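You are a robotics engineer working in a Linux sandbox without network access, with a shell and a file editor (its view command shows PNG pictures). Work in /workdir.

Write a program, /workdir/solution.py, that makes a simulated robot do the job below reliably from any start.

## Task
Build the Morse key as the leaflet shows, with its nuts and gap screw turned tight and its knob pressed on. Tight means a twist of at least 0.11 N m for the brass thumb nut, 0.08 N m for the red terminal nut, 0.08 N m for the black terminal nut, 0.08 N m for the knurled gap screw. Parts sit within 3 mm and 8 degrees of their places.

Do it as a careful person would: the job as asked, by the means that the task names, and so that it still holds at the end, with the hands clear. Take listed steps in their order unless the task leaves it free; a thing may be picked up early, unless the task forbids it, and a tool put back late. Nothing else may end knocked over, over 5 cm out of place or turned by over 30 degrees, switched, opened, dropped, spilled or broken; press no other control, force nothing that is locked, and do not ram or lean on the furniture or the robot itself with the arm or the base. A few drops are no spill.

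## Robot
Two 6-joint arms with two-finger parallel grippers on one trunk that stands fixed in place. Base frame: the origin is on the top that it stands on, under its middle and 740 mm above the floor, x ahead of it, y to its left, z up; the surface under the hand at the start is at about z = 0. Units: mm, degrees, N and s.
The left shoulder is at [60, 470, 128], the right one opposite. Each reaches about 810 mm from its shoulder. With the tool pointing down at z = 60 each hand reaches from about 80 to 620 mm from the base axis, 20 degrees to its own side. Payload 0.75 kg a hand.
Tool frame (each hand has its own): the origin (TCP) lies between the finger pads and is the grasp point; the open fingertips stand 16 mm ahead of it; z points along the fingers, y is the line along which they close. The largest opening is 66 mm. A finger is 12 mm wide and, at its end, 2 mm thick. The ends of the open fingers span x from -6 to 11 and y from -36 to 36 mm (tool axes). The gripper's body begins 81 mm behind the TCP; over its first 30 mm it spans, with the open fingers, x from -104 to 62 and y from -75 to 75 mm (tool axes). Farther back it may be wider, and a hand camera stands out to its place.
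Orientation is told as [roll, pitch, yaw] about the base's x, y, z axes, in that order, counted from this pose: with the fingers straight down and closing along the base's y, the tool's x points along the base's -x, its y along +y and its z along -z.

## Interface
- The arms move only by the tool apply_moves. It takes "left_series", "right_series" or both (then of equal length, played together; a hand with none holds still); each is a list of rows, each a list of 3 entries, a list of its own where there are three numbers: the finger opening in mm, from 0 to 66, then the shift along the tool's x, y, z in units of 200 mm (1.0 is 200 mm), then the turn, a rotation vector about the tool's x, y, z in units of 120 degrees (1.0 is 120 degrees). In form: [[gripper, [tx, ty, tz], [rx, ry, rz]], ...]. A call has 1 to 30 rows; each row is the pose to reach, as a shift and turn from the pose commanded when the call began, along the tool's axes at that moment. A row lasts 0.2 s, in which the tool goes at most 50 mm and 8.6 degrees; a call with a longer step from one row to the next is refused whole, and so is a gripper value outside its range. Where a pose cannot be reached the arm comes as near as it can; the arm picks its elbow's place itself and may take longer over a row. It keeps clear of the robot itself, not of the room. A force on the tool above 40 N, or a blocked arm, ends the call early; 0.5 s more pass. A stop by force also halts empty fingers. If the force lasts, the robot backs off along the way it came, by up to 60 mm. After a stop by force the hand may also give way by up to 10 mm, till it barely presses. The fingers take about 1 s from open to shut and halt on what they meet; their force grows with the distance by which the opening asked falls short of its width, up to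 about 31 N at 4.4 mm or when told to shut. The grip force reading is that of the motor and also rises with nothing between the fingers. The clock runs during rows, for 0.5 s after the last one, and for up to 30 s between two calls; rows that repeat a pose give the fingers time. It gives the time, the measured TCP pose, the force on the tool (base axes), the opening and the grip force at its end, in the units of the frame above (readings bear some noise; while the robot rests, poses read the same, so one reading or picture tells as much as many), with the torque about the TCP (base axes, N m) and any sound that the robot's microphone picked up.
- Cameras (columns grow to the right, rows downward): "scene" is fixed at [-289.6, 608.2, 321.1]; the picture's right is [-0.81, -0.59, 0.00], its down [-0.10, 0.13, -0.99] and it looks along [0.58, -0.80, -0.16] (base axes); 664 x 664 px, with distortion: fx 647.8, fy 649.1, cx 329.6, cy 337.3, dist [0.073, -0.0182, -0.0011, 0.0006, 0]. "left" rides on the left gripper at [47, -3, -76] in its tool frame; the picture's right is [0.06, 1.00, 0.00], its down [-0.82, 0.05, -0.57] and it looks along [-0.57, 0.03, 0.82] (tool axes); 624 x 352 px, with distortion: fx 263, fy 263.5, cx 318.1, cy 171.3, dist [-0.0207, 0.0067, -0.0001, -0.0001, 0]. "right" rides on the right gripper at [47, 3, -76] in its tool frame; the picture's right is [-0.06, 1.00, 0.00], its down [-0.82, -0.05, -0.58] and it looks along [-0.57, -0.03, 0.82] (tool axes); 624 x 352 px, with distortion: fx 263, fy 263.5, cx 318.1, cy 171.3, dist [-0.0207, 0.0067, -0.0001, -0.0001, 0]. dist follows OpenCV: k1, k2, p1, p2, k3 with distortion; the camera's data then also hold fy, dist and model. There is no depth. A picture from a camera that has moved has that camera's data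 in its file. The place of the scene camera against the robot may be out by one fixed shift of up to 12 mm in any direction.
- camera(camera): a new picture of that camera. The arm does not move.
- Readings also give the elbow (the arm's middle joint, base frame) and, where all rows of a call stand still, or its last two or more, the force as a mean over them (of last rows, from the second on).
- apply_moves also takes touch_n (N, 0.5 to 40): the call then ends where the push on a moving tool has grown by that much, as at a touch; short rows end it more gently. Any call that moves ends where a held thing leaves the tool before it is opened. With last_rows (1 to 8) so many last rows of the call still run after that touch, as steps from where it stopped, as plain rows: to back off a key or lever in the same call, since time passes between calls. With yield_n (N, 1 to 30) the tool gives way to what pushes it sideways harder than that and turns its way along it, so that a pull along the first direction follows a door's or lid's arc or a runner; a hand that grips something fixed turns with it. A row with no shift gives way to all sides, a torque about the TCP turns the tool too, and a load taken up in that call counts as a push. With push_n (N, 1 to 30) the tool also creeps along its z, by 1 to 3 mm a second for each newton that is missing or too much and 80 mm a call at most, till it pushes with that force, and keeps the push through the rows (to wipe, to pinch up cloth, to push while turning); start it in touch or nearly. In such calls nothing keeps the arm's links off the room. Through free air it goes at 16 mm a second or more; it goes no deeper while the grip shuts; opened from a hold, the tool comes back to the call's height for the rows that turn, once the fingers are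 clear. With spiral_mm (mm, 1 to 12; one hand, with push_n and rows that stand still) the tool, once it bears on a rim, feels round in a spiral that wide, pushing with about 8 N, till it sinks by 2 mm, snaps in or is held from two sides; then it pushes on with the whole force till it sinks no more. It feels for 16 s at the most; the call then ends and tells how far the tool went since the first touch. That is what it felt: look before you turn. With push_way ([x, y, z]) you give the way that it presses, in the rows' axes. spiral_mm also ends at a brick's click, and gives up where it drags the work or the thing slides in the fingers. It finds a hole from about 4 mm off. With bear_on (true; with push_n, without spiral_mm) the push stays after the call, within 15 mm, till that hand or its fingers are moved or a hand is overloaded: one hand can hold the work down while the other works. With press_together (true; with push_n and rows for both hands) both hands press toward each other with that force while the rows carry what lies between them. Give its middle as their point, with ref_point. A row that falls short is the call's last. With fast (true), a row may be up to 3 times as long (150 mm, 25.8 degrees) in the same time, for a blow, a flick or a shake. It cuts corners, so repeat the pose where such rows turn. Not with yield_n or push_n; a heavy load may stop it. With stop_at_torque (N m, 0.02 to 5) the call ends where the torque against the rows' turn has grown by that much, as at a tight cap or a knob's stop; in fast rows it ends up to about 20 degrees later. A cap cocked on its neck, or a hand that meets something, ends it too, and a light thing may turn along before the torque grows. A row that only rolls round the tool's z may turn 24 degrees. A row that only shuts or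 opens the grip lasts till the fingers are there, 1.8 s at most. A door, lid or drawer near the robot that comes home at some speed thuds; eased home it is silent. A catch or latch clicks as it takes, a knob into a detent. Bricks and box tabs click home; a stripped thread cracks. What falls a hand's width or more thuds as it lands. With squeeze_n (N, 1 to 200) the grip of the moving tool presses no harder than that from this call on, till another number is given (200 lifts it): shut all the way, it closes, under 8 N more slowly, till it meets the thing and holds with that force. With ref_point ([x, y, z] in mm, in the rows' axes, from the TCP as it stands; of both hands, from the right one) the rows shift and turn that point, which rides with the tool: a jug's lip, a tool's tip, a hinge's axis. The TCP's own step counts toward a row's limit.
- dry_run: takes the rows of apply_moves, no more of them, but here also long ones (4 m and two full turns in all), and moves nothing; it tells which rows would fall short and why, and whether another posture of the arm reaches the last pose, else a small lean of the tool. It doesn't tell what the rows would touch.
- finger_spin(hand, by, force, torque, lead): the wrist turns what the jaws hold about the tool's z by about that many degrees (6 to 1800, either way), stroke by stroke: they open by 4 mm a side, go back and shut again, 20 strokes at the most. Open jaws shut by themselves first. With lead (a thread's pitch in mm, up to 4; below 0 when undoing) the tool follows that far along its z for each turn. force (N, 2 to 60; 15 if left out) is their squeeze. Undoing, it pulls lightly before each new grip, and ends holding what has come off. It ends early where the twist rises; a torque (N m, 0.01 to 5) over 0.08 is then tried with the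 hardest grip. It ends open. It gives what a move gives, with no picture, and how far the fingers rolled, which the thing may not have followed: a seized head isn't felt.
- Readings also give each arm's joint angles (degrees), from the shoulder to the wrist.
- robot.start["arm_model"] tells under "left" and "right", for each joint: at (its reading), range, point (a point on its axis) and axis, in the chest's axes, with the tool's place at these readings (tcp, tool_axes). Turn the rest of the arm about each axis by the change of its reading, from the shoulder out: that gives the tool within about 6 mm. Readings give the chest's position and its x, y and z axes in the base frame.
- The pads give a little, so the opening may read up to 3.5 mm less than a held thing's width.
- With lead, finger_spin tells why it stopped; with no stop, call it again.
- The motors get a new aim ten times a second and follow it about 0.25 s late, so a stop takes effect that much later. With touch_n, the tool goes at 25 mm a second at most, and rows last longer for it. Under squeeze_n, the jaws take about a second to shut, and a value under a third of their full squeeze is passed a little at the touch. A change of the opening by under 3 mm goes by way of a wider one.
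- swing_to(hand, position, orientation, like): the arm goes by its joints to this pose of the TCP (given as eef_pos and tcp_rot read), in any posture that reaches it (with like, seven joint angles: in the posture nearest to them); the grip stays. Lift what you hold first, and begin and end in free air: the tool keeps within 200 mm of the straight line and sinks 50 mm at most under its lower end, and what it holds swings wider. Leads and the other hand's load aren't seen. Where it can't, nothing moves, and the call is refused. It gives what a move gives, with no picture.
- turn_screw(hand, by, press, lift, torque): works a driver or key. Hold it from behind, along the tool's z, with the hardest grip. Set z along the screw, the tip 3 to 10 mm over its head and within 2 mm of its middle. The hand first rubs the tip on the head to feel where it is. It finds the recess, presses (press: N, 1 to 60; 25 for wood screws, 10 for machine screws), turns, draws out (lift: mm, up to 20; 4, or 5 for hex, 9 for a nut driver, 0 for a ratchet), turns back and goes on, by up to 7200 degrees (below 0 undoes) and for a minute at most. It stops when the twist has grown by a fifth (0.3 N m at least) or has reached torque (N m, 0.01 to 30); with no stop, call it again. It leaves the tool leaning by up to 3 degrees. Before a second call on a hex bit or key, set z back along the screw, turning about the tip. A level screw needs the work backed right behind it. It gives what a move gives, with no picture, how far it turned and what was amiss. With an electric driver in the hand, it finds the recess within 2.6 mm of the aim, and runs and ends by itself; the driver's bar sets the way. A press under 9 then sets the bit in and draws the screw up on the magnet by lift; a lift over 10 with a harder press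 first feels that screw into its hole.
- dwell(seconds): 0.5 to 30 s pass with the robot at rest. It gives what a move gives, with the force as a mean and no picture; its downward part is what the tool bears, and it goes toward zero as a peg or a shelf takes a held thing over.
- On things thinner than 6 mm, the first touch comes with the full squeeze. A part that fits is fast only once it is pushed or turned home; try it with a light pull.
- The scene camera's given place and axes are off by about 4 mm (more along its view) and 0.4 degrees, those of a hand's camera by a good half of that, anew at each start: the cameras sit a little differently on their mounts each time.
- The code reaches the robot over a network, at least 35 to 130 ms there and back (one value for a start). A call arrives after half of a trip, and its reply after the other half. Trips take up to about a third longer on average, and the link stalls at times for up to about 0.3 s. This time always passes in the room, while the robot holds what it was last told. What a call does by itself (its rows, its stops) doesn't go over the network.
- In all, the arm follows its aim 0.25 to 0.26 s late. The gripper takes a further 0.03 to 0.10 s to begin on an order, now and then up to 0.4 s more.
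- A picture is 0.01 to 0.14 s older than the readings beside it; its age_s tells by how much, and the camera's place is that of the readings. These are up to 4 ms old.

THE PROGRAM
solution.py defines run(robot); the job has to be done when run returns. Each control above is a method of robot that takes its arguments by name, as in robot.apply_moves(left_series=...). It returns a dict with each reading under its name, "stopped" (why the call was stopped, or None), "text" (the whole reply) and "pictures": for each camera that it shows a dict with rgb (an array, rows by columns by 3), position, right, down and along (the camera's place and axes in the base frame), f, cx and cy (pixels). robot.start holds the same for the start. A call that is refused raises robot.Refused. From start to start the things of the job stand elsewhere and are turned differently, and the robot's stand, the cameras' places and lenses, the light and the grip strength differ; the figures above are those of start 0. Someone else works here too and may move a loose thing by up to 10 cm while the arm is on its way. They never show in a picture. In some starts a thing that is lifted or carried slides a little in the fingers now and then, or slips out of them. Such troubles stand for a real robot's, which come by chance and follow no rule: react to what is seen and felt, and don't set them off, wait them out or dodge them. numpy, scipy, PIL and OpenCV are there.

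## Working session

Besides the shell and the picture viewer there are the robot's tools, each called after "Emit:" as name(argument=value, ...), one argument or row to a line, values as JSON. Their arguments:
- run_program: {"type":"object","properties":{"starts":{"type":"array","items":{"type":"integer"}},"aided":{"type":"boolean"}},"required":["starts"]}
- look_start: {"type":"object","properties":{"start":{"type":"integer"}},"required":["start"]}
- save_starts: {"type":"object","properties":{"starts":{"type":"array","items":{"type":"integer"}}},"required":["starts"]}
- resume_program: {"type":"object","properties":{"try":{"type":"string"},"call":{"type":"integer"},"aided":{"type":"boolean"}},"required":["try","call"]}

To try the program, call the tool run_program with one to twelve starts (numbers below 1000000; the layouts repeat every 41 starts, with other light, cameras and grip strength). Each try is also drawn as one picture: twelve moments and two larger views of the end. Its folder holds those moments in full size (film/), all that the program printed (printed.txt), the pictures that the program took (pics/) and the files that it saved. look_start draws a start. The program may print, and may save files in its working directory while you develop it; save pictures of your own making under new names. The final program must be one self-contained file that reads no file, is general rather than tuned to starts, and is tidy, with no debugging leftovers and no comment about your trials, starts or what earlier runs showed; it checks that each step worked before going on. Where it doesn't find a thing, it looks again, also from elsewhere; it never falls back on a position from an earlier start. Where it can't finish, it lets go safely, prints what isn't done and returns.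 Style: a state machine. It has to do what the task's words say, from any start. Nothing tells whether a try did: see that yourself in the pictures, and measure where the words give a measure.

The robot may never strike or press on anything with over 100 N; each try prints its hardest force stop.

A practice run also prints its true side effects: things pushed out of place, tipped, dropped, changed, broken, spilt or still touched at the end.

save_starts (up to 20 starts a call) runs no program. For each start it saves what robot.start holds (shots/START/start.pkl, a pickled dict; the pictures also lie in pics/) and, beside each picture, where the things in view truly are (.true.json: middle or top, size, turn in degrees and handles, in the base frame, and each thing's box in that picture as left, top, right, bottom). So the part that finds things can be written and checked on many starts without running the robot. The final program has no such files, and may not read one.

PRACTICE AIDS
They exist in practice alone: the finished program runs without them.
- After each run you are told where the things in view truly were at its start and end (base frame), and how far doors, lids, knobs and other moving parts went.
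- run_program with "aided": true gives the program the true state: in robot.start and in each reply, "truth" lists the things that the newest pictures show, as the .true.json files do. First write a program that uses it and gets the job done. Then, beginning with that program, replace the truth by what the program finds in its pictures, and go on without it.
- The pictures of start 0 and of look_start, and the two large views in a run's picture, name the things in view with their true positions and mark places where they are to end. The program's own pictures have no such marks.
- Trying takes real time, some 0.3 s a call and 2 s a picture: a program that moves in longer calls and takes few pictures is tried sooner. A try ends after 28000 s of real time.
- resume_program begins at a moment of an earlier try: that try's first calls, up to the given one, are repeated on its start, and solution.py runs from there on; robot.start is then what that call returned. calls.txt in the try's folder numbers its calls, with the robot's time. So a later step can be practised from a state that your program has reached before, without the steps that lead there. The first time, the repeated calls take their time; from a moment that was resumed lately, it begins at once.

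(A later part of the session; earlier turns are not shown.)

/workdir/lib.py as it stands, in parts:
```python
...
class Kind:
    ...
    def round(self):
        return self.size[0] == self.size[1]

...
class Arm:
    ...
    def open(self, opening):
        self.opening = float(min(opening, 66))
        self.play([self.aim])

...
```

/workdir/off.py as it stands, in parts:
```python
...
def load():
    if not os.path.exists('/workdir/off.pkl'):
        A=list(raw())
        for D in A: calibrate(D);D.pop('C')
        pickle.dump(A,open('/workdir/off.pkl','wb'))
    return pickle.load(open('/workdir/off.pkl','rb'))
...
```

```bash
cd /workdir; sed -n 1,40p runs/028_start15/log.txt | cut -c1-260; echo ......; sed -n '125,$p' runs/028_start15/log.txt | cut -c1-220
```

```text
[0] t=0 coil spring: SURVEY
[22] t=16 coil spring: CALIBRATE
  [25] base q0.30 n1286 [40.4 -8.4 -7. ] 
  [25] base q0.65 n1337 [ 8.2 -7.5 -6.4] 
  [25] base q0.65 n1337 [ 8.2 -7.5 -6.4] 
  [27] base q0.54 n1122 [-0.1 -0.1  0.3] 
  [29] base q0.68 n1104 [-0.3 -1.1 -0.1] 
  [32] base q0.50 n1186 [ 6.1 16.   9.1] 
  [34] base q0.62 n1227 [0.6 0.2 0.5] 
  [36] base q0.52 n1334 [-0.1 -0.7  0.5] 
[36] t=44 coil spring: CHART
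  sightings {'coil spri': [(0.35, 264, 142), (0.35, 188, -38)], 'contact s': [(0.68, 262, -10), (0.44, 216, -118)], 'lever': [(0.67, 480, -66), (0.22, 576, -246)], 'bridge': [(0.84, 414, 124), (0.18, 430, -70)], 'brass thu': [(0.76, 422, -86), (0.76, 278, 244)
[36] t=44 coil spring: SEEK
  [38] base q0.46 n1028 [ 2.7 -3.6  2.4] 
  [38] identify coil spring s-8 c [265.1 139.4  15.8] tilt 0 head -0 true [194.0, -31.0, 7.0] z0 0.0 tilt 0 yaw -8.0
coil spring: not at the place where it was seen
[38] t=57 coil spring: SEEK
  [41] base q0.50 n727 [0.4 1.5 0.3] 
  [41] identify coil spring s11 c [189.5 -34.4   6.5] tilt 0 head 0 true [194.0, -31.0, 7.0] z0 0.0 tilt 0 yaw -8.0
[41] t=64 coil spring: GRASP
  plan right yaw -0 lean 6 grip 6 open 29 cost 0.2 joints [76. 27. 92. -7. 57. 81.] 0.4s
  [43] base q0.41 n794 [ 0.5 -0.  -0.4] 
  [43] seen s-11 q0.00 d [ 0.  0.  0. -0.  0.] c [189.5 -34.4   6.5] tilt 0  true [195.0, 34.0, 7.0] z0 0.0 tilt 0 yaw -8.0
coil spring: it is gone
[44] t=71 coil spring: SEEK
  [46] base q0.51 n782 [-0.4 -0.2 -0.1] 
  [46] identify coil spring s-7 c [213.6 -19.9  15.8] tilt 0 head -0 true [195.0, 64.0, 7.0] z0 0.0 tilt 0 yaw -8.0
coil spring: not at the place where it was seen
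[46] t=74 coil spring: SEEK
coil spring: a move ended early (stopped in row 3 (right hand): the arm was blocked (upper arm on something outside); the commanded pose is now the measured one)
[49] t=88 coil spring: RECOVER
[51] t=90 coil spring: SEEK
  [53] base q0.51 n1159 [ 0.2 -1.5 -0.1] 
  [53] identify coil spring s-5 c [ 302.5 -161.6   15.8] tilt 0 head 0 true [195.0, 64.0, 7.0] z0 0.0 tilt 0 yaw -8.0
  [53] identify coil spring s-4 c [ 298.6 -132.4   15.8] tilt 0 head -0 true [195.0, 64.0, 7.0] z0 0.0 tilt 0 yaw -8.0
coil spring: not at the place where it was seen
[53] t=93 coil spring: SEEK
  [56] base q0.36 n531 [ 0.4 -1.7  1.4] 
  [56] base q0.35 n533 [ 0.3 -2.2  0.5] (4.0,)
  [56] base q0.36 n537 [ 0.3 -2.4  0.2] (12.0,)
......
  [150] base q0.34 n529 [ 0.2  0.2 -0.2] (4.0,)
  [150] base q0.34 n529 [ 0.2  0.2 -0.2] (12.0,)
  [150] seen s43 q0.41 d [ 0.  -0.4  0.4  0.3  0.3] c [478.3 -67.   33.6] tilt 0  true [483.0, -64.0, 32.0] z0 19.0 tilt 0 yaw -90.0
  [150] seen s51 q0.43 d [ 0.  -2.2  0.3  1.1  0.3] c [478.3 -69.   33.4] tilt 1  true [483.0, -64.0, 32.0] z0 19.0 tilt 0 yaw -90.0
[151] t=222 lever: INSERT
  [153] base q0.48 n995 [-0.7  0.6  0.6] 
  [153] seen s50 q0.39 d [-0.1  0.1  0.1  0.5  0.2] c [342.9 -71.3  84.9] tilt 1 key [ 8.8 -1.  63. ] true [348.0, -67.0, 84.0] z0 69.0 tilt 1 yaw -90.0
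  [153] seen s49 q0.39 d [-0.1  0.2  0.3  0.6  0.2] c [343.  -71.3  85.1] tilt 1 key [ 8.7 -1.  63.1] true [348.0, -67.0, 84.0] z0 69.0 tilt 1 yaw -90.0
  [156] settle x3 miss [-0.3 -0.7 -0.1] [ 0.1 -0.2  0.1] F[-0.1  0.3  1.3] lead -5.7
  [157] base q0.49 n1074 [0.1 0.1 0.1] 
  [157] seen s53 q0.38 d [ 0.   0.1  0.2 -0.   0.1] c [344.  -71.7  77.7] tilt 0 key [ 9.1  0.2 55.7] true [349.0, -68.0, 77.0] z0 62.0 tilt 1 yaw -90.0
  [157] seen s53 q0.38 d [0.  0.2 0.5 0.1 0.1] c [344.  -71.6  77.9] tilt 0 key [ 8.9  0.2 55.9] true [349.0, -68.0, 77.0] z0 62.0 tilt 1 yaw -90.0
  [158] settle x1 miss [ 0.4  0.  -0.4] [ 0.1 -0.1 -0.1] F[-0.2  2.3  1. ] lead -6.8
  [162] bear_down x4 miss [-0.2 -0.5 -0.7] [ 0.1 -0.1 -0. ] F[0.7 0.9 7.5] lead -2.6
[164] t=234 lever: CHECK
  [165] base q0.39 n1102 [0.1 0.2 0.2] 
  [165] base q0.39 n1102 [0.1 0.2 0.2] (4.0,)
  [165] base q0.39 n1102 [0.1 0.2 0.2] (12.0,)
  [165] seen s58 q0.49 d [ 0.4 -0.   3.2  1.6  0.5] c [344.3 -73.4  61.2] tilt 2 key [10.   0.4 39.2] true [349.0, -69.0, 58.0] z0 45.0 tilt 0 yaw -90.0
  lever q0.43 n507 [ 9.8  0.3 36.2] [-0.2  0.2  0.2]
[165] t=234 lever: NEXT
lever: done
[165] t=234 bridge: SEEK
  [168] base q0.57 n517 [ 0.8 -0.2  0.5] 
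  [168] identify bridge s48 c [414.9 122.7  20.8] tilt 1 head 90 true [419.0, 126.0, 22.0] z0 18.0 tilt 0 yaw -90.0
[168] t=242 bridge: GRASP
  plan left yaw -90 lean 12 grip 12 open 40 cost 0.2 joints [-49.  41.  66.  12.  81.  33.] 0.1s
  [170] base q0.31 n358 [-0.2  0.3  0.1] 
  [170] seen s81 q0.74 d [ 0.  -0.5  0.2 -0.1  0.1] c [414.9 122.2  21. ] tilt 1  true [419.0, 126.0, 22.0] z0 18.0 tilt 0 yaw -90.0
  [172] base q0.31 n249 [-0.3  0.3 -0.4] 
  [172] seen s84 q0.68 d [-0.4 -0.1  0.3  0.1  0.1] c [414.5 122.1  21.3] tilt 1  true [419.0, 126.0, 22.0] z0 18.0 tilt 0 yaw -90.0
  [175] settle x3 miss [ 0.1 -0.8  0.8] [-0.4  0.  -0.2] F[-0.6  0.1  2.7] lead 2.1
  [178] settle x3 miss [0.7 0.1 0.2] [-0.1 -0.1  0.2] F[ 1.9 -3.2  3. ] lead 2.9
  [179] shut gap 23.8
  [180] base q0.04 n90 [ 0.  0. -0.] 
  [180] seen s77 q0.58 d [ 0.1 -0.3 -0.2 -0.2  0.2] c [413.8 121.7  21.2] tilt 1  true [418.0, 126.0, 22.0] z0 18.0 tilt 0 yaw -90.0
  [180] seen s77 q0.58 d [ 0.1 -0.3 -0.2 -0.2  0.2] c [413.8 121.7  21.1] tilt 1  true [418.0, 126.0, 22.0] z0 18.0 tilt 0 yaw -90.0
[181] t=258 bridge: INSERT
  [183] base q0.53 n831 [ 1.1  0.7 -1.1] 
  [183] seen s77 q0.55 d [ 0.1  0.   0.3  0.  -0.4] c [342.9 -48.2 100.5] tilt 0 key [-14.8  -0.9  88.2] true [349.0, -46.0, 101.0] z0 97.0 tilt 1 yaw -180.0
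  [183] seen s78 q0.56 d [ 0.1  0.   0.4  0.  -0.5] c [342.8 -48.2 100.5] tilt 0 key [-14.8  -0.9  88.3] true [349.0, -46.0, 101.0] z0 97.0 tilt 1 yaw -180.0
  [185] settle x2 miss [-0.5 -0.5  5.3] [-0.7  0.3 -0.2] F[  6.2 -13.5   2.1] lead -7.3
  [186] base q0.53 n892 [ 0.  -0.1 -0.3] 
  [186] seen s76 q0.55 d [ 0.   0.   0.1 -0.   0. ] c [344.2 -46.5  81.8] tilt 1 key [-16.6   0.4  69.6] true [350.0, -44.0, 82.0] z0 78.0 tilt 2 yaw -180.0
  [186] seen s76 q0.56 d [ 0.   0.   0.1 -0.   0. ] c [344.2 -46.5  81.8] tilt 1 key [-16.6   0.4  69.6] true [350.0, -44.0, 82.0] z0 78.0 tilt 2 yaw -180.0
  [189] settle x3 miss [-0.2 -0.3  3.5] [-0.7  0.2  0. ] F[ 1.  -2.6 -1. ] lead -10.1
  [190] bear_down x1 miss [ -0.1   0.3 -18.8] [-0.3  0.4  0.2] F[ 1.6 -5.2  2.3] lead -4.3
  stir 1.2 h 62.8 F[  5.9 -14.7   2.3] lead -7.8
  [192] bear_down x1 miss [  0.    0.3 -17.7] [-0.2  0.1 -0. ] F[-4.1 10.1 -0.2] lead -0.6
  stir 2.0 h 62.0 F[ 0.  -1.7  1.2] lead -3.7
  [193] bear_down x0 miss [ -0.    0.2 -14.6] [-0.4  0.3 -0.2] F[ 0.  -1.7  1.2] lead -3.7
  stir 3.0 h 58.6 F[-5.5 13.3 -5.6] lead -7.1
  [197] bear_down x3 miss [ 0.2  0.3 -4.2] [-0.4  0.3  0.1] F[ 4.3 -9.3  1.9] lead -3.0
[199] t=282 bridge: CHECK
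  [200] base q0.47 n1310 [-0.3  0.  -0.8] 
  [200] seen s63 q0.74 d [ 0.2  0.7  0.3 -0.  -1.1] c [344.1 -45.9  59.9] tilt 1 key [-16.7   0.2  47.7] true [350.0, -43.0, 60.0] z0 57.0 tilt 0 yaw -180.0
  lever q0.42 n691 [ 9.1 -0.2 35.9] [-0.9  0.5  0.1]
[200] t=282 bridge: NEXT
bridge: done
[200] t=282 brass thumb nut: SEEK
  [204] base q0.40 n737 [-0.3  0.6 -0.1] 
  [204] identify brass thumb nut s15 c [423.  -86.9  15.5] tilt 0 head 0 true [428.0, -84.0, 16.0] z0 9.0 tilt 0 yaw 88.0
[204] t=294 brass thumb nut: GRASP
  plan right yaw 0 lean 0 grip 0 open 35 cost 0.0 joints [47. 42. 65. -1. 72. 48.] 0.5s
  [206] base q0.30 n584 [-0.2 -0.  -0.3] 
  [206] base q0.42 n719 [-0.   1.9  1.2] (4.0,)
  [206] seen s17 q0.37 d [ 0.1 -0.2 -0.7 -0.   0.1] c [423.1 -87.1  14.8] tilt 0  true [428.0, -84.0, 16.0] z0 9.0 tilt 0 yaw 88.0
  [208] base q0.53 n721 [ 0.1 -0.5 -0.3] 
  [208] seen s21 q0.38 d [ 0.4  0.2  0.1 -0.  -0.2] c [423.5 -86.9  14.8] tilt 0  true [428.0, -84.0, 16.0] z0 9.0 tilt 0 yaw 88.0
  [208] seen s4 q0.21 d [ 0.9 -0.   1.4 -0.  -0.7] c [424.5 -87.   16. ] tilt 179  true [428.0, -84.0, 16.0] z0 9.0 tilt 0 yaw 88.0
  [210] settle x2 miss [ 0.1 -0.6 -0.9] [ 0.3 -0.3  0.1] F[-0.1  0.8  3.3] lead -4.2
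  [214] settle x4 miss [0.2 1.4 2.5] [ 0.5 -0.5  0. ] F[-7.8 -7.6  1.2] lead -7.1
  [215] shut gap 18.1
  [216] base q0.48 n840 [-0.  -0.5 -0.3] 
  [216] seen s6 q0.23 d [ 0.3 -0.1 -0.1  0.   0.2] c [424.  -87.4  14.6] tilt 0  true [428.0, -84.0, 16.0] z0 9.0 tilt 0 yaw 88.0
  [216] seen s-2 q0.19 d [ -0.5   0.1   4.    0.  -12.9] c [421.7 -87.3  18.6] tilt 13  true [428.0, -84.0, 16.0] z0 9.0 tilt 0 yaw 88.0
[217] t=310 brass thumb nut: INSERT
  [219] base q0.37 n955 [-0.   0.4  0.4] 
  [219] base q0.45 n1041 [-0.3 -1.8 -1.2] (4.0,)
  [219] base q0.45 n1042 [-0.3 -1.8 -1.2] (12.0,)
  [219] seen s9 q0.15 d [ 0.  -0.1 -0.2 -0.   0.7] c [314.5 -46.6  99.3] tilt 1 key [-15.7 -31.9  83.5] true [319.0, -44.0, 101.0] z0 94.0 tilt 1 yaw 88.0
  [219] seen s11 q0.16 d [-0.2 -0.1 -0.4 -0.   2.8] c [314.5 -46.6  99.1] tilt 3 key [-15.7 -32.1  83.3] true [319.0, -44.0, 101.0] z0 94.0 tilt 1 yaw 88.0
  [221] settle x2 miss [-0.8  0.4  0.5] [ 0.6 -0.3  0. ] F[1.6 3.  3.4] lead -5.4
  [222] base q0.39 n1024 [-0.  -0.1  0.1] 
  [222] base q0.36 n1053 [ 0.2 -0.9 -0.5] (4.0,)
  [222] base q0.36 n1053 [ 0.2 -0.9 -0.5] (12.0,)
  [222] seen s7 q0.14 d [ 0.  -0.1 -0.1  0.   0.6] c [319.1 -46.7  90.3] tilt 1 key [-15.6 -27.2  74.5] true [323.0, -44.0, 92.0] z0 84.0 tilt 1 yaw 88.0
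  [222] seen s-5 q0.08 d [ -3.4   0.1  -1.3  -0.  -10. ] c [314.5 -46.5  89. ] tilt 10 key [-15.7 -30.6  73.3] true [323.0, -44.0, 92.0] z0 84.0 tilt 1 yaw 88.0
  [224] settle x2 miss [ 0.2  0.3 -0.1] [ 0.6 -1.2 -0.1] F[-4.6 -6.6 -0.3] lead -5.7
  [226] bear_down x2 miss [ 0.  -0.4 -4.8] [ 0.4 -1.2 -0.2] F[1.  1.5 8.9] lead -1.3
  stir 1.2 h 57.6 F[-0.4 -1.6  1.7] lead -7.5
  [231] bear_down x4 miss [0.1 0.3 1.9] [ 0.5 -1.2 -0.2] F[-0.9 -1.1  9.3] lead -1.8
[233] t=327 brass thumb nut: CHECK
  [234] base q0.41 n956 [ 0.3 -0.4 -0.7] 
  [234] seen s11 q0.17 d [-0.7 -0.2 -0.9  0.8 -0.1] c [316.8 -46.5  73.9] tilt 1 key [-15.8 -28.7  58.1] true [321.0, -44.0, 75.0] z0 68.0 tilt 0 yaw 90.0
[234] t=327 brass thumb nut: TIGHTEN
  [236] base q0.44 n1002 [-0.6 -0.6  0.7] 
  [240] settle x2 miss [ 0.5  0.2 -0.5] [ 0.4 -0.4  0.1] F[-1.  -1.6  2.4] lead -3.6
  [242] settle x2 miss [-0.1 -0.1  0.3] [ 0.3 -0.3  0.1] F[1.2 0.4 3.2] lead -4.3
  [243] shut gap 17.0
  [244] roll 0.08 stop False at 149 gap 16.9 Tz 0.02 tips [-17.5 -30.2  57.6]
  [250] settle x2 miss [-0.3  0.4 -0.7] [ 0.4 -0.4  0.2] F[1.5 1.1 4.3] lead -3.0
  [252] settle x2 miss [ 0.2 -0.3  0.2] [ 0.2 -0.6 -0.1] F[-0.5  0.7  3.8] lead -3.5
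  [253] shut gap 17.8
  [254] roll 0.08 stop False at 149 gap 17.8 Tz 0.0 tips [-17. -30.  57.]
  [260] settle x2 miss [ 0.2 -0.3 -0.1] [ 0.2 -0.3  0.1] F[1.2 1.4 3.6] lead -3.6
  [264] settle x4 miss [-0.2  0.2  1.4] [ 0.2 -0.2 -0. ] F[-1.  -1.1  3. ] lead -5.0
  [265] shut gap 16.8
  [266] roll 0.08 stop False at 150 gap 16.7 Tz -0.02 tips [-17.5 -30.1  56.6]
  [272] settle x2 miss [-0.3 -0.3 -1. ] [ 0.1 -0.2  0.1] F[0.1 0.3 4. ] lead -3.5
  [277] settle x5 miss [0.6 0.3 2.3] [ 0.3 -0.3 -0. ] F[-3.3 -4.   0.9] lead -6.9
  [278] shut gap 17.7
  [279] roll 0.08 stop False at 150 gap 17.6 Tz 0.01 tips [-16.7 -29.9  56.3]
  [286] settle x3 miss [0.2 0.8 2.5] [ 0.5 -0.   0.1] F[3.3 3.7 2.9] lead -6.5
  [290] settle x4 miss [ 0.  -0.1 -0.3] [ 0.4 -0.1 -0. ] F[ -6.  -10.6  -1.1] lead -6.6
  [291] shut gap 17.0
  [292] roll 0.08 stop False at 149 gap 16.7 Tz 0.01 tips [-18.7 -30.1  57.8]
  [298] settle x4 miss [-0.   0.3  1.1] [ 0.7 -0.1 -0.1] F[ -5.5 -10.2  -1.3] lead -7.9
  [299] shut gap 17.4
  [300] roll 0.08 stop False at 150 gap 16.6 Tz -0.01 tips [-17.  -29.7  57.7]
  [302] settle x0 miss [0.5 0.  2.8] [ 0.5 -0.1 -0. ] F[-1.5 -4.7 -1. ] lead -9.6
  [303] shut gap 18.1
  [304] roll 0.08 stop False at 149 gap 18.0 Tz -0.01 tips [-16.8 -29.6  56.3]
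  [307] settle x1 miss [ 0.2 -0.1  2.8] [ 0.7  0.1 -0.1] F[-3.3 -6.3 -1.3] lead -9.7
  [308] shut gap 17.1
  [310] roll 0.08 stop True at -49 gap 16.5 Tz -0.05 tips [-14.4 -29.1  56.7]
  [317] settle x5 miss [-0.9  0.4  0.1] [0.6 0.1 0.1] F[ 3.9  7.3 -1.8] lead -6.9
  [318] shut gap 17.9
  [320] roll 0.15 stop True at 15 gap 16.6 Tz -0.07 tips [-15.8 -30.3  60. ]
[323] t=466 brass thumb nut: CHECK
  [324] base q0.53 n883 [ 0.4 -0.5  0.3] 
  [324] seen s-3 q0.10 d [-3.   0.5 -0.4 -0.2 -3.4] c [313.9 -45.4  69.4] tilt 3 key [-16.5 -31.   53.6] true [321.0, -44.0, 70.0] z0 63.0 tilt 0 yaw 71.0
  lever q0.38 n636 [ 8.9  0.4 36.1] [0.1 0.3 0.3]
[324] t=466 brass thumb nut: NEXT
brass thumb nut: done
[324] t=466 brass thumb nut: SEEK
  [327] base q0.38 n386 [-0.8 -0.6 -0. ] 
  [327] identify brass thumb nut s13 c [280.7 243.6   7. ] tilt 0 head -0 true [284.0, 246.0, 7.0] z0 0.0 tilt 0 yaw 172.0
[327] t=472 brass thumb nut: GRASP
  plan left yaw -90 lean 12 grip 12 open 35 cost 0.2 joints [-52.  13. 118.  12.  59.  28.] 0.5s
  [329] seen s7 q0.32 d [ 0.1 -0.5 -0.4 -0.1 -0. ] c [280.8 243.2   6.5] tilt 0  true [284.0, 246.0, 7.0] z0 0.0 tilt 0 yaw 172.0
  [331] seen s14 q0.36 d [-0.  -0.5 -0.2 -0.2 -0. ] c [280.8 242.8   6.3] tilt 0  true [284.0, 246.0, 7.0] z0 0.0 tilt 0 yaw 172.0
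  [331] seen s11 q0.30 d [ 0.2 -0.7  0.6 -0.8 -0.1] c [281.  241.9   6.7] tilt 179  true [284.0, 246.0, 7.0] z0 0.0 tilt 0 yaw 172.0
  [334] settle x3 miss [-0.4 -0.3  0.3] [-0.3  0.5 -0.3] F[0.4 0.1 4.5] lead 2.9
  [335] settle x1 miss [-0.6 -0.2 -0.9] [-0.2  0.7 -0.3] F[ 1.1 -0.7  5.2] lead 3.0
  [336] shut gap 17.9
  [337] seen s9 q0.28 d [ 0.2 -0.3 -0.9  0.7  0.1] c [281.4 242.3   5.4] tilt 1  true [284.0, 246.0, 7.0] z0 0.0 tilt 0 yaw 172.0
  [337] seen s15 q0.33 d [ 0.2 -1.1 -2.6 -0.4  0. ] c [281.4 241.7   3.8] tilt 1  true [284.0, 246.0, 7.0] z0 0.0 tilt 0 yaw 172.0
[338] t=486 brass thumb nut: INSERT
  [340] base q0.43 n783 [ 1.2  0.7 -0.2] 
  [340] seen s11 q0.16 d [ 0.2 -0.2  0.4 -0.1 -0.3] c [373.2 -46.3 102.4] tilt 0 key [-16.2  28.5  86.6] true [379.0, -44.0, 106.0] z0 99.0 tilt 0 yaw 52.0
  [340] seen s2 q0.13 d [ 4.5 -1.8 -1.6  3.3  6. ] c [378.1 -48.3 100.3] tilt 7 key [-14.6  32.7  84.6] true [379.0, -44.0, 106.0] z0 99.0 tilt 0 yaw 52.0
  [342] settle x2 miss [ 0.1 -0.4  6.3] [-0.5 -0.5 -0.2] F[  6.5 -12.1   2.3] lead -5.4
  [343] base q0.38 n804 [0.2 0.  0. ] 
  [343] base q0.38 n807 [0.2 0.  0.1] (4.0,)
  [343] base q0.38 n807 [0.2 0.  0.1] (12.0,)
  [343] seen s8 q0.15 d [0.3 0.1 0.2 0.  0.1] c [373.  -46.   84.6] tilt 1 key [-16.5  28.3  68.8] true [379.0, -44.0, 88.0] z0 81.0 tilt 1 yaw 52.0
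  [343] seen s3 q0.14 d [ 3.8 -2.2 -2.4  3.   5.2] c [377.1 -48.6  82. ] tilt 7 key [-14.3  31.8  66.3] true [379.0, -44.0, 88.0] z0 81.0 tilt 1 yaw 52.0
  [349] settle x6 miss [0.1 0.3 4.9] [-0.4 -0.5 -0.1] F[  9.5 -16.4   2.3] lead -9.4
  [350] bear_down x1 miss [ 0.7 -0.4  2.6] [-0.5 -0.8  0.1] F[ 10.  -17.6   1.4] lead -12.2
[352] t=503 brass thumb nut: CHECK
  [353] base q0.47 n853 [-0.1  0.3 -0.4] 
  [353] seen s12 q0.16 d [-0.6  0.2 -0.4 -0.   1.1] c [372.  -46.1  74.4] tilt 1 key [-16.2  27.4  58.6] true [377.0, -44.0, 75.0] z0 68.0 tilt 0 yaw 45.0
[353] t=503 brass thumb nut: TIGHTEN
  [358] base q0.39 n1067 [-0.5  0.1  0.1] 
  [358] base q0.39 n1074 [-0.5  0.1  0.1] (4.0,)
< truncated lines 208-352 >
...6  7.4] lead 1.5
[606] t=883 finger disc: CHECK
  [607] base q0.43 n920 [0.3 0.5 1.5] 
  [607] seen s37 q0.28 d [-0.2 -0.2 -0.2 -1.9  0.4] c [ 342.4 -131.8   56.4] tilt 2 key [70.8 -1.5 45.5] true [348.0, -129.0, 57.0] z0 55.0 tilt 0 yaw 0.0
  lever q0.42 n193 [ 9.6 -0.3 36. ] [-0.3 -0.3 -1. ]
[607] t=883 finger disc: NEXT
finger disc: done
[607] t=883 knob: SEEK
  [609] base q0.48 n715 [-0.8 -0.1  0.5] 
  [609] identify knob s19 c [ 250.4 -111.2   22.7] tilt 0 head -0 true [255.0, -110.0, 23.0] z0 9.0 tilt 0 yaw 163.0
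  [609] identify black terminal nut s-5 c [ 256.7 -108.7   18.4] tilt 90 head -177 true [513.0, -268.0, 18.0] z0 9.0 tilt 0 yaw -137.0
[609] t=886 knob: GRASP
  plan right yaw -0 lean 0 grip 0 open 44 cost 0.0 joints [ 62.  19. 102.  -1.  57.  64.] 0.5s
  [611] base q0.38 n379 [-1.2 -0.2 -0.1] 
  [611] seen s18 q0.55 d [ 0.3 -0.4  0.9 -0.  -0.2] c [ 250.6 -111.6   23.6] tilt 0  true [255.0, -110.0, 23.0] z0 9.0 tilt 0 yaw 163.0
  [613] base q0.56 n303 [-0.3  0.1 -0. ] 
  [613] seen s22 q0.57 d [ 0.1 -0.   0.3 -0.1 -0.1] c [ 250.7 -111.6   23.8] tilt 0  true [255.0, -110.0, 23.0] z0 9.0 tilt 0 yaw 163.0
  [613] seen s-8 q0.19 d [ 1.8 -0.4  0.1 -0.4 -1.7] c [ 252.9 -112.2   23.9] tilt 178  true [255.0, -110.0, 23.0] z0 9.0 tilt 0 yaw 163.0
  [616] settle x3 miss [0.1 0.8 1.2] [0.6 0.5 0. ] F[-3.4 -4.1  1. ] lead -1.7
  [618] settle x2 miss [ 0.1  0.1 -0. ] [ 0.1  0.6 -0.1] F[0.7 1.3 3.4] lead -1.2
  [619] shut gap 27.7
  [620] base q0.24 n213 [-0.2  0.3 -0.2] 
  [620] seen s16 q0.33 d [ 0.2 -0.1  0.3  0.   0.5] c [ 251.  -112.1   24.2] tilt 1  true [255.0, -110.0, 23.0] z0 9.0 tilt 0 yaw 163.0
  [620] seen s16 q0.33 d [ 0.1 -0.1  0.5  0.   0.5] c [ 250.9 -112.1   24.3] tilt 1  true [255.0, -110.0, 23.0] z0 9.0 tilt 0 yaw 163.0
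[621] t=901 knob: INSERT
  [623] base q0.50 n672 [0.4 0.2 1. ] 
  lever q0.41 n130 [ 9.6 -0.3 36. ] [-0.3 -0.3 -1. ]
  [623] seen s28 q0.25 d [-0.1 -0.9  0.5  1.3  0. ] c [ 339.7 -133.3  105.5] tilt 1 key [72.  -4.4 82.5] true [345.0, -130.0, 103.0] z0 89.0 tilt 1 yaw -107.0
  [623] seen s30 q0.26 d [-0.1 -1.1  1.1  1.8  0. ] c [ 339.7 -133.7  106.1] tilt 2 key [72.2 -4.4 83.1] true [345.0, -130.0, 103.0] z0 89.0 tilt 1 yaw -107.0
  [626] settle x3 miss [ 0.3 -0.4  1.3] [-0.4 -0.3  0.3] F[-6.2 -7.  -1.1] lead -5.2
  [627] base q0.47 n738 [ 0.1 -0.1  0.2] 
  lever q0.40 n101 [ 9.6 -0.3 36. ] [-0.3 -0.3 -1. ]
  [627] seen s32 q0.26 d [-0.  -0.   0.4  0.9  0. ] c [ 342.8 -131.6   92.1] tilt 1 key [70.3 -1.4 69.2] true [348.0, -127.0, 90.0] z0 76.0 tilt 1 yaw -108.0
  [627] seen s33 q0.27 d [-0.   0.2  0.5  1.7  0. ] c [ 342.8 -131.7   92.3] tilt 2 key [70.1 -1.4 69.3] true [348.0, -127.0, 90.0] z0 76.0 tilt 1 yaw -108.0
  [632] settle x5 miss [0.1 0.3 1.6] [-1.  -0.3  0. ] F[-3.  -4.4  1. ] lead -4.2
  [633] bear_down x1 miss [ -2.7  -1.3 -11.1] [-1.4  0.2  0. ] F[-0.6 -1.   6.3] lead 0.6
  stir 1.2 h 57.6 F[ 0.  -1.3  1.1] lead -3.9
  [637] bear_down x3 miss [-2.1 -0.9 -1.2] [-1.9 -0.2  0.3] F[ 1.6  0.6 10.2] lead 2.6
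[637] t=918 knob: PRESS
  [638] shut gap 27.6
  ## heard: snap
knob: a move ended early (out of reach)
[645] t=926 knob: RECOVER
  ## heard: pop
[647] t=929 knob: CHECK
  [648] base q0.44 n798 [-0.1  0.   0.3] 
  [648] seen s19 q0.20 d [-0.2 -0.8 -0.4  0.5  0.3] c [ 342.7 -132.3   72.1] tilt 1 key [71.4 -1.4 49.1] true [348.0, -130.0, 74.0] z0 60.0 tilt 0 yaw -114.0
  lever q0.41 n144 [ 9.6 -0.3 36. ] [-0.3 -0.3 -1. ]
[648] t=929 knob: NEXT
knob: done
[648] t=929 black terminal nut: SEEK
  [650] base q0.00 n27 [0. 0. 0.] 
  [650] identify black terminal nut s15 c [ 507.5 -271.7   17.3] tilt 0 head -0 true [513.0, -268.0, 18.0] z0 9.0 tilt 0 yaw -137.0
[650] t=933 black terminal nut: GRASP
  plan right yaw 60 lean 6 grip 6 open 34 cost 0.0 joints [ 26.  37.  73.  -4.  72. -31.] 0.4s
  [652] base q0.00 n70 [ 0.  0. -0.] 
  [652] seen s12 q0.55 d [-0.   0.4  0.1  0.1 -0. ] c [ 507.4 -271.3   17.4] tilt 0  true [513.0, -268.0, 18.0] z0 9.0 tilt 0 yaw -137.0
  [654] seen s20 q0.65 d [0.  0.2 0.1 0.  0. ] c [ 507.5 -271.1   17.5] tilt 0  true [513.0, -268.0, 18.0] z0 9.0 tilt 0 yaw -137.0
  [654] seen s9 q0.38 d [-0.3 -0.6 -1.5 -0.5  0.4] c [ 507.1 -271.8   15.9] tilt 179  true [513.0, -268.0, 18.0] z0 9.0 tilt 0 yaw -137.0
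  [656] settle x2 miss [0.1 0.1 0.3] [0.  0.2 0.3] F[3.  1.2 3.9] lead -4.7
  [657] settle x1 miss [ 0. -0. -1.] [-0.  -0.  -0.1] F[-4.5 -2.7  1.5] lead -4.6
  [658] shut gap 16.1
  [659] seen s20 q0.66 d [ 0.2  0.2  0.1 -0.2  0.1] c [ 507.6 -270.8   17.5] tilt 0  true [513.0, -268.0, 18.0] z0 9.0 tilt 1 yaw -141.0
  [659] seen s20 q0.66 d [ 0.2  0.3 -0.1 -0.5  0.3] c [ 507.6 -270.7   17.3] tilt 0  true [513.0, -268.0, 18.0] z0 9.0 tilt 1 yaw -141.0
[660] t=945 black terminal nut: INSERT
  [662] base q0.37 n912 [0.  1.  0.5] 
  [662] base q0.37 n914 [0.1 1.  0.5] (4.0,)
  [662] base q0.37 n914 [0.1 1.  0.6] (12.0,)
  [662] seen s9 q0.25 d [ 0.1 -0.1  0.1  0.2  0. ] c [376.5  21.3  70.9] tilt 1 key [-82.9  31.4  53.5] true [381.0, 24.0, 71.0] z0 62.0 tilt 1 yaw 69.0
  [662] seen s10 q0.26 d [ 0.1 -0.1  0.1  0.4  0. ] c [376.5  21.3  70.9] tilt 1 key [-82.9  31.4  53.5] true [381.0, 24.0, 71.0] z0 62.0 tilt 1 yaw 69.0
  [663] settle x1 miss [ 0.2  0.8 -0.2] [ 0.9 -0.5  0.1] F[-7.2 -9.9  0.2] lead -7.7
  [664] base q0.35 n934 [0.1 0.1 0.1] 
  [664] base q0.36 n933 [0.1 0.2 0.2] (4.0,)
  [664] base q0.36 n933 [0.1 0.2 0.2] (12.0,)
  [664] seen s7 q0.22 d [-0.   0.1  0.1  0.2 -0. ] c [376.9  21.8  65.5] tilt 1 key [-83.5  31.8  48.1] true [382.0, 25.0, 65.0] z0 57.0 tilt 1 yaw 69.0
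  [664] seen s8 q0.22 d [ 0.   0.2  0.6  0.1 -0. ] c [376.9  22.   65.9] tilt 1 key [-83.6  31.8  48.5] true [382.0, 25.0, 65.0] z0 57.0 tilt 1 yaw 69.0
  [667] settle x3 miss [-0.1  0.2  6.5] [ 0.6 -0.4 -0.2] F[6.1 9.6 1.5] lead -15.8
  [669] bear_down x2 miss [ 0.2  0.5 -0.8] [ 0.6 -0.4 -0.3] F[3.6 6.3 7.6] lead -9.9
[671] t=960 black terminal nut: CHECK
  [672] base q0.29 n897 [ 0.1 -0.9 -0.3] 
  [672] base q0.30 n897 [ 0.2 -0.9 -0.3] (4.0,)
  [672] base q0.30 n900 [ 0.2 -0.9 -0.4] (12.0,)
  [672] seen s9 q0.23 d [ 0.9  0.2  0.1 -0.1  0.5] c [378.   22.4  49.8] tilt 1 key [-84.2  32.9  32.4] true [382.0, 25.0, 50.0] z0 42.0 tilt 0 yaw 68.0
[672] t=960 black terminal nut: TIGHTEN
  [674] base q0.32 n851 [0.4 1.3 2. ] 
  [674] base q0.32 n849 [0.3 1.3 2.1] (4.0,)
  [674] base q0.32 n849 [0.3 1.3 2.1] (12.0,)
  [680] settle x4 miss [-0.5 -0.8  4. ] [ 0.5 -0.7  0.2] F[1.9 3.3 0.3] lead -13.1
  [685] settle x5 miss [0.9 0.8 8.4] [ 0.9 -1.  -0.1] F[11.4 17.3  1.3] lead -20.6
  [686] shut gap 21.1
black terminal nut: it isn't between the fingers
[688] t=981 black terminal nut: CHECK
  [689] base q0.29 n874 [0.  0.5 0.4] 
  [689] base q0.27 n868 [-0.1  0.7  0.5] (4.0,)
  [689] base q0.28 n868 [-0.1  0.7  0.5] (12.0,)
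  [689] seen s15 q0.28 d [-0.3 -0.4  0.3  0.1 -0.5] c [376.7  21.8  50. ] tilt 0 key [-83.6  31.7  32.6] true [382.0, 25.0, 50.0] z0 42.0 tilt 0 yaw 28.0
[689] t=981 black terminal nut: TIGHTEN
  [692] base q0.33 n850 [0.1 1.6 1.9] 
  [692] base q0.33 n850 [0.  1.5 1.9] (4.0,)
  [692] base q0.33 n850 [0.  1.5 1.9] (12.0,)
  [695] settle x1 miss [0.  0.  2.2] [ 0.6 -0.5 -0.1] F[3.8 4.9 1. ] lead -12.1
  [695] settle x0 miss [ 0.   0.  -0.8] [ 0.6 -0.5 -0.1] F[3.8 4.9 1. ] lead -12.1
  [696] shut gap 17.0
  [697] roll 0.08 stop False at 149 gap 17.0 Tz 0.03 tips [-83.4  33.2  32.1]
  [704] settle x3 miss [-0.1  0.6 11.6] [ 0.9 -0.4  0.1] F[ 9.8 16.6  2.3] lead -18.3
  [705] settle x1 miss [-0.6 -0.   3.2] [ 0.6 -0.1  0.1] F[ -7.5 -10.4  -2.1] lead -12.9
  [706] shut gap 16.3
  [707] roll 0.08 stop False at 150 gap 15.6 Tz 0.05 tips [-85.   32.8  28.2]
  [713] settle x2 miss [ 0.2  0.  11.3] [ 1.1 -0.8 -0. ] F[ 8.7 16.3 -0.3] lead -22.6
  [713] settle x0 miss [0.2 0.  8.3] [ 1.1 -0.8 -0. ] F[ 8.7 16.3 -0.3] lead -22.6
  [714] shut gap 17.0
  [715] roll 0.08 stop False at 150 gap 17.0 Tz 0.0 tips [-83.7  29.3  29.6]
  [721] settle x2 miss [ 0.1 -0.2  0.2] [ 0.7 -0.4  0.1] F[ -7.  -13.   -0.7] lead -10.0
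  [722] settle x1 miss [-0.3  0.3  7.1] [ 1.2 -0.5  0.1] F[10.3 15.3  2.3] lead -18.1
  [723] shut gap 15.7
  [724] roll 0.08 stop False at 150 gap 15.7 Tz -0.02 tips [-86.6  28.5  24.9]
  [726] settle x0 miss [-0.2  0.2  1.9] [ 0.6 -0.3 -0. ] F[ -7.2 -10.6  -0.9] lead -12.8
  [727] shut gap 15.7
  [728] roll 0.08 stop False at 150 gap 15.7 Tz 0.04 tips [-86.6  28.1  25.1]
  [732] settle x2 miss [-0.1 -0.4  7.3] [ 0.5 -0.6  0. ] F[10.  15.7  2.8] lead -17.8
  [733] shut gap 16.7
  [734] roll 0.08 stop False at 150 gap 15.6 Tz 0.03 tips [-84.8  27.3  25.5]
  [740] settle x2 miss [-0.   0.5  0.9] [ 0.9 -0.1  0. ] F[ -6.9 -11.1  -0.8] lead -10.4
  [743] settle x3 miss [-0.1 -0.1  7.4] [ 0.6 -0.1 -0.1] F[11.1 18.1  3.1] lead -17.1
  [744] shut gap 16.2
  [745] roll 0.08 stop False at 150 gap 15.3 Tz 0.05 tips [-86.7  28.2  26.3]
  [753] settle x4 miss [-0.4 -1.4  6.2] [ 0.  -0.5 -0. ] F[0.9 1.4 1.2] lead -11.2
  [754] settle x1 miss [-0.   0.2  4.4] [ 0.5 -0.6  0.1] F[-4.4 -9.3 -1.3] lead -12.3
  [755] shut gap 16.1
  [757] roll 0.08 stop True at -37 gap 15.9 Tz -0.17 tips [-82.5  28.7  26.3]
  [764] settle x5 miss [-0.1  0.1  2.4] [0.2 0.3 0. ] F[-5.  -6.4 -2. ] lead -4.0
  [765] shut gap 15.9
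  [767] roll 0.15 stop True at -29 gap 15.9 Tz -0.02 tips [-84.8  29.   32.8]
[770] t=1124 black terminal nut: CHECK
  [771] base q0.46 n847 [2.3 0.  0.2] 
  [771] seen s9 q0.53 d [0.3 0.1 0.4 0.1 0.7] c [374.1  23.2  45.3] tilt 1 key [-84.1  32.3  27.9] true [379.0, 25.0, 46.0] z0 37.0 tilt 0 yaw 70.0
  lever q0.40 n237 [10. -0. 36.] [-0.3 -0.  -0.3]
[771] t=1124 black terminal nut: NEXT
black terminal nut: done
[771] t=1124 red terminal nut: SEEK
  [773] base q0.39 n524 [-0.8 -1.1 -0.2] 
  [773] base q0.40 n526 [-1.  -1.7 -1.5] (4.0,)
  [773] base q0.40 n526 [-1.  -1.8 -1.6] (12.0,)
  [773] identify red terminal nut s15 c [ 192.5 -304.2    8.3] tilt 0 head 0 true [198.0, -302.0, 9.0] z0 0.0 tilt 0 yaw -144.0
[773] t=1128 red terminal nut: GRASP
  plan right yaw -180 lean 0 grip 0 open 34 cost 0.2 joints [  53.  -11.  146.   -1.   42. -125.] 0.4s
  [775] seen s15 q0.61 d [-0.3 -0.2  0.3 -0.  -0.1] c [ 192.2 -304.4    8.6] tilt 0  true [198.0, -302.0, 9.0] z0 0.0 tilt 0 yaw -144.0
  [777] seen s16 q0.58 d [-0.3  0.3 -0.  -0.  -0.1] c [ 191.9 -304.1    8.5] tilt 0  true [198.0, -302.0, 9.0] z0 0.0 tilt 0 yaw -144.0
  [777] seen s3 q0.30 d [ 0.9 -0.2 -0.9 -0.1 -0.7] c [ 192.9 -304.3    7.5] tilt 179  true [198.0, -302.0, 9.0] z0 0.0 tilt 0 yaw -144.0
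  [779] settle x2 miss [ 0.5 -0.6 -0.9] [-0.5  0.  -0.3] F[-0.9  1.1  3.7] lead 0.1
  [783] settle x4 miss [-0.3 -0.1 -0.4] [-0.4  0.  -0.2] F[0.4 0.4 2.9] lead -0.4
  [784] shut gap 16.9
  [785] seen s8 q0.44 d [-0.2  0.   0.  -0.  -0.1] c [ 191.6 -303.7    8.5] tilt 1  true [198.0, -302.0, 9.0] z0 0.0 tilt 0 yaw -144.0
  [785] seen s8 q0.45 d [-0.5  0.1 -0.4 -0.  -0.2] c [ 191.4 -303.7    8.2] tilt 1  true [198.0, -302.0, 9.0] z0 0.0 tilt 0 yaw -144.0
[786] t=1145 red terminal nut: INSERT
  [789] base q0.32 n607 [-0.   0.4  0.2] 
  [789] base q0.50 n562 [-0.6  2.4  2.9] (4.0,)
  [789] seen s12 q0.48 d [0.  0.  0.2 0.4 0.2] c [309.9  19.4  74. ] tilt 0 key [-84.9 -33.1  56.6] true [315.0, 23.0, 73.0] z0 64.0 tilt 1 yaw -24.0
  [789] seen s12 q0.48 d [-0.   0.   0.1  0.8  0.4] c [309.9  19.4  74. ] tilt 1 key [-84.9 -33.1  56.5] true [315.0, 23.0, 73.0] z0 64.0 tilt 1 yaw -24.0
  [791] settle x2 miss [-0.6  0.6  0.1] [ 1.  -0.1  0.1] F[1.8 2.2 3.2] lead -5.4
  [792] base q0.44 n637 [-0.1  0.   0.6] 
  [792] seen s12 q0.48 d [ 0.1 -0.  -0.  -0.  -0. ] c [311.6  18.1  65.3] tilt 1 key [-83.7 -31.3  47.9] true [316.0, 21.0, 64.0] z0 55.0 tilt 1 yaw -24.0
  [792] seen s12 q0.48 d [ 0.1 -0.1 -0.1 -0.  -0.1] c [311.6  18.   65.3] tilt 1 key [-83.6 -31.3  47.9] true [316.0, 21.0, 64.0] z0 55.0 tilt 1 yaw -24.0
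  [795] settle x3 miss [ 0.2  0.2 -0.9] [ 1.  -0.2  0.1] F[0.7 0.8 2.7] lead -3.7
  [798] bear_down x3 miss [ 1.  -1.6 -0.3] [ 0.4  0.1 -0.1] F[-2.4 -4.6  6.4] lead 0.7
[800] t=1164 red terminal nut: CHECK
  [801] base q0.46 n630 [-0.3 -0.6  0.1] 
  [801] seen s12 q0.70 d [-0.3  1.2 -0.  -0.1 -0.8] c [310.   19.5  49.7] tilt 1 key [-85.2 -32.3  32.3] true [314.0, 24.0, 50.0] z0 42.0 tilt 0 yaw -37.0
[801] t=1164 red terminal nut: TIGHTEN
  [803] base q0.35 n835 [-0.4  0.2  0.5] 
  [803] base q0.35 n836 [-0.4  0.1  0.5] (4.0,)
  [803] base q0.35 n836 [-0.4  0.1  0.5] (12.0,)
  [807] settle x2 miss [ 0.   0.2 -0.3] [ 0.4 -0.2 -0.1] F[ 0.5 -0.8  3.1] lead -3.1
  [808] settle x1 miss [-0.1 -0.3 -0.4] [ 0.4 -0.2 -0.2] F[0.1 0.7 3.5] lead -3.7
  [809] shut gap 15.9
  [810] roll 0.08 stop False at 150 gap 15.9 Tz 0.03 tips [-86.  -32.8  30.7]
  [816] settle x2 miss [-0.1  0.1 -0.5] [ 0.3 -0.2 -0. ] F[0.2 1.  4.1] lead -3.5
  [818] settle x2 miss [-0.   0.5  1.4] [ 0.5 -0.3  0.1] F[0.7 2.2 2.7] lead -5.2
  [819] shut gap 16.8
  [820] roll 0.08 stop False at 149 gap 16.8 Tz 0.03 tips [-84.9 -34.6  29.2]
  [826] settle x2 miss [-0.  -0.  -0.4] [ 0.2 -0.   0.1] F[-0.4 -0.5  3.5] lead -5.1
  [828] settle x2 miss [-0.3 -0.4  0.4] [ 0.1 -0.   0.2] F[0.  0.8 2.5] lead -5.0
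  [829] shut gap 16.0
  [830] roll 0.08 stop False at 149 gap 15.9 Tz 0.01 tips [-86.  -34.7  30.7]
  [836] settle x2 miss [ 0.1  0.  -0.9] [ 0.3 -0.1  0.1] F[0.9 1.2 2.8] lead -3.2
  [841] settle x5 miss [-0.4 -0.4  3.3] [ 0.2  0.2 -0.1] F[-2.6 -4.8  0.9] lead -7.7
  [842] shut gap 16.6
  [843] roll 0.08 stop False at 150 gap 16.3 Tz -0.03 tips [-86.9 -34.6  27.9]
  [848] settle x1 miss [-0.2  0.8  3.6] [ 0.4 -0.2 -0.1] F[2.4 5.5 3.3] lead -7.5
  [851] settle x3 miss [-0.3 -0.5  2.2] [ 0.1 -0.2 -0.2] F[2.8 5.3 3.2] lead -9.0
  [852] shut gap 16.7
  [853] roll 0.08 stop False at 149 gap 16.5 Tz 0.03 tips [-86.7 -34.9  29.1]
  [859] settle x2 miss [-0.4  0.   1.1] [0.4 0.1 0.1] F[1.2 2.7 4.5] lead -6.4
  [864] settle x5 miss [-0.4 -0.4  1.8] [ 0.3  0.  -0.2] F[-3.5 -4.6 -0.1] lead -8.6
  [865] shut gap 16.3
  [866] roll 0.08 stop False at 150 gap 15.9 Tz 0.02 tips [-86.7 -34.6  29.7]
  [870] settle x2 miss [-0.3 -0.   2.9] [0.5 0.2 0. ] F[2.1 5.1 2.1] lead -9.7
  [871] shut gap 17.0
  [872] roll 0.08 stop False at 149 gap 17.0 Tz 0.01 tips [-85.7 -34.4  28.5]
  [877] settle x1 miss [ 0.5  0.5 -0.9] [ 0.5 -0.1 -0. ] F[-1.3 -2.4  2.3] lead -4.8
  [882] settle x5 miss [-0.5  0.2  2.5] [ 0.3  0.1 -0. ] F[1.9 3.5 3. ] lead -7.3
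  [883] shut gap 16.0
  [885] roll 0.08 stop True at -52 gap 15.9 Tz -0.02 tips [-85.  -35.5  29.2]
  [889] settle x2 miss [-0.1  0.4  3. ] [0.7 0.5 0. ] F[ 7.7 17.4 -1. ] lead -7.8
  [890] shut gap 16.5
  [892] roll 0.15 stop True at -6 gap 15.9 Tz -0.1 tips [-83.1 -35.9  29.7]
[895] t=1308 red terminal nut: CHECK
  [896] base q0.45 n895 [2.6 1.7 1.8] 
  [896] seen s9 q0.66 d [-0.3  0.4  0.3 -0.2  0.6] c [307.7  20.7  45.2] tilt 1 key [-84.4 -32.3  27.8] true [312.0, 23.0, 46.0] z0 37.0 tilt 0 yaw -36.0
  lever q0.33 n267 [ 9.7  0.3 36.2] [ 0.3  0.4 -0.5]
[896] t=1308 red terminal nut: NEXT
red terminal nut: done
[896] t=1308 -: FINISH
The Morse key is built.
```

```bash
cd /workdir; cat devrun.py; cat > a1.py <<'E'
import pickle,sys,numpy as np
from lib import *
np.set_printoptions(precision=2,suppress=True,linewidth=200)
L=pickle.load(open('runs/028_start15/log.pkl','rb'))
print(len(L),L[5][0],L[5][1].keys())
for n in range(636,648):
    nm,k,r=L[n]
    print(n,nm,{a:b for a,b in k.items() if 'series' not in a},[ (len(b),b[-1][0],np.round(np.array(b[-1][1])*200,1)) for a,b in k.items() if 'series' in a],r.get('right_eef_pos'),r.get('right_ft_force'),r.get('right_finger_gap'))
    if n in(644,645): print(r['text'][:700])
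E
python3 a1.py
```

```text
"dev helpers: recording robot, checkpoints"
import pickle,os,sys,time,numpy as np
np.set_printoptions(precision=2,suppress=True,linewidth=170)
class Rec:
    def __init__(s,robot,n=0): s.r=robot;s.start=robot.start;s.Refused=robot.Refused;s.log=[('start',{},robot.start)];s.n=n;s.truth=robot.start.get('truth')
    def __getattr__(s,name):
        if name.startswith('__'): raise AttributeError(name)
        f=getattr(s.r,name)
        def call(**k):
            s.n+=1
            r=f(**k);s.log.append((name,k,r))
            if r.get('truth'): s.truth=r['truth']
            return r
        return call
    def save(s): pickle.dump(s.log,open('log.pkl','wb'))
class P(pickle.Pickler):
    def persistent_id(s,o): return 'robot' if isinstance(o,Rec) else None
class U(pickle.Unpickler):
    def persistent_load(s,i): return s.robot
def checkpoint(obj,rec,tag=''):
    P(open(f'ck_{rec.n}.pkl','wb')).dump(obj);print(f'[ck {rec.n} {tag} t={rec.log[-1][2].get("time")}]')
def restore(path,rec):
    u=U(open(path,'rb'));u.robot=rec;return u.load()
898 apply_moves dict_keys(['left_series'])
636 apply_moves {} [(1, 0.0, array([0.6, 1.1, 3.4]))] [347.6, -117.4, 89.7] [2.5, 2.1, 8.6] 27.7
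637 apply_moves {} [(1, 0.0, array([0.4, 1.1, 2.3]))] [347.5, -117.4, 89.3] [1.6, 0.6, 10.2] 27.7
638 apply_moves {'squeeze_n': 200} [(3, 0.0, array([0., 0., 0.]))] [347.2, -117.5, 89.1] [2.8, 2.6, 9.9] 27.6
639 apply_moves {} [(1, 0.0, array([0.5, 1. , 2. ]))] [347.2, -117.5, 89.0] [0.5, -0.2, 10.8] 27.6
640 apply_moves {} [(1, 0.0, array([0.5, 1. , 2. ]))] [347.2, -117.6, 88.9] [3.7, 3.9, 15.6] 27.6
641 apply_moves {} [(1, 0.0, array([0.5, 0.9, 2. ]))] [347.2, -117.6, 88.8] [2.7, 1.9, 15.5] 27.6
642 apply_moves {} [(1, 0.0, array([0.5, 0.9, 2. ]))] [347.0, -118.0, 88.6] [-0.8, -3.4, 13.7] 27.6
643 apply_moves {} [(1, 0.0, array([0.4, 0.8, 2. ]))] [347.0, -118.0, 88.6] [4.5, 2.7, 19.2] 27.6
644 apply_moves {} [(1, 0.0, array([0.4, 0.8, 2. ]))] [346.9, -118.5, 88.1] [3.8, 0.8, 19.6] 27.6
time: 924.0
left_eef_pos: [343.9, 355.1, 262.1]
left_tcp_rot: [2.9, -1.0, 5.8]
left_ft_force: [0.2, -0.4, 0.6]
left_wrist_torque: [-0.01, 0.0, 0.01]
left_finger_gap: 26.3
left_grasp_force: 0.1
left_joint angles: [24.0, -9.4, 0.0, 94.1, -3.0, 95.9, 29.5]
left_elbow: [69.1, 467.6, 432.2]
right_eef_pos: [346.9, -118.5, 88.1]
right_tcp_rot: [-1.2, -2.3, 88.4]
right_ft_force: [3.8, 0.8, 19.6]
right_wrist_torque: [-0.27, 0.13, 0.03]
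right_finger_gap: 27.6
right_grasp_force: 25.6
right_joint angles: [50.6, 20.8, 0.0, 88.7, 0.5, 68.0, -38.0]
right_elbow: [163.4, -346.5, 386.9]
right joints allow a turn about the tool's z of: [210.0, -130.0]
chest position: [0.2, 0.0, 128.1]
chest axes: [[1.0, 0.0, 0
645 apply_moves {} [(1, 37.5, array([0., 0., 0.]))] [347.0, -119.8, 88.4] [-3.7, -2.9, -0.9] 37.5
time: 925.9
left_eef_pos: [344.1, 355.2, 262.2]
left_tcp_rot: [2.9, -1.0, 5.8]
left_ft_force: [0.7, 0.8, 0.4]
left_mean force: [0.67, -0.45, 0.13]
left_wrist_torque: [-0.01, 0.03, -0.01]
left_finger_gap: 26.3
left_grasp_force: 0.1
left_joint angles: [24.0, -9.4, 0.0, 94.1, -3.0, 95.9, 29.5]
left_elbow: [69.1, 467.6, 432.2]
right_eef_pos: [347.0, -119.8, 88.4]
right_tcp_rot: [-1.1, -2.1, 88.4]
right_ft_force: [-3.7, -2.9, -0.9]
right_mean force: [-2.71, -3.24, -0.59]
right_wrist_torque: [0.18, -0.1, -0.01]
right_finger_gap: 37.5
right_grasp_force: 0.0
right_joint angles: [50.5, 20.7, 0.0, 88.7, 0.4, 68.3, -38.1]
right_elbow: [162.9, -343.4, 388.4]
right hand out of reach, approached as far as
646 apply_moves {} [(7, 37.5, array([ -2.2,  -1.3, -60. ]))] [338.5, -122.2, 117.8] [1.7, 2.5, -6.0] 37.5
647 swing_to {'hand': 'right', 'position': [347.10200372567965, -119.79738988538361, 148.4680435015237], 'orientation': [-1.11623902393823, -2.0913073722856175, 88.30311292945046], 'like': [51.2, 18.5, 0.0, 86.2, 0.3, 74.3, -37.3]} [] [344.1, -121.1, 137.4] [-3.1, -4.0, -3.0] 37.5
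```

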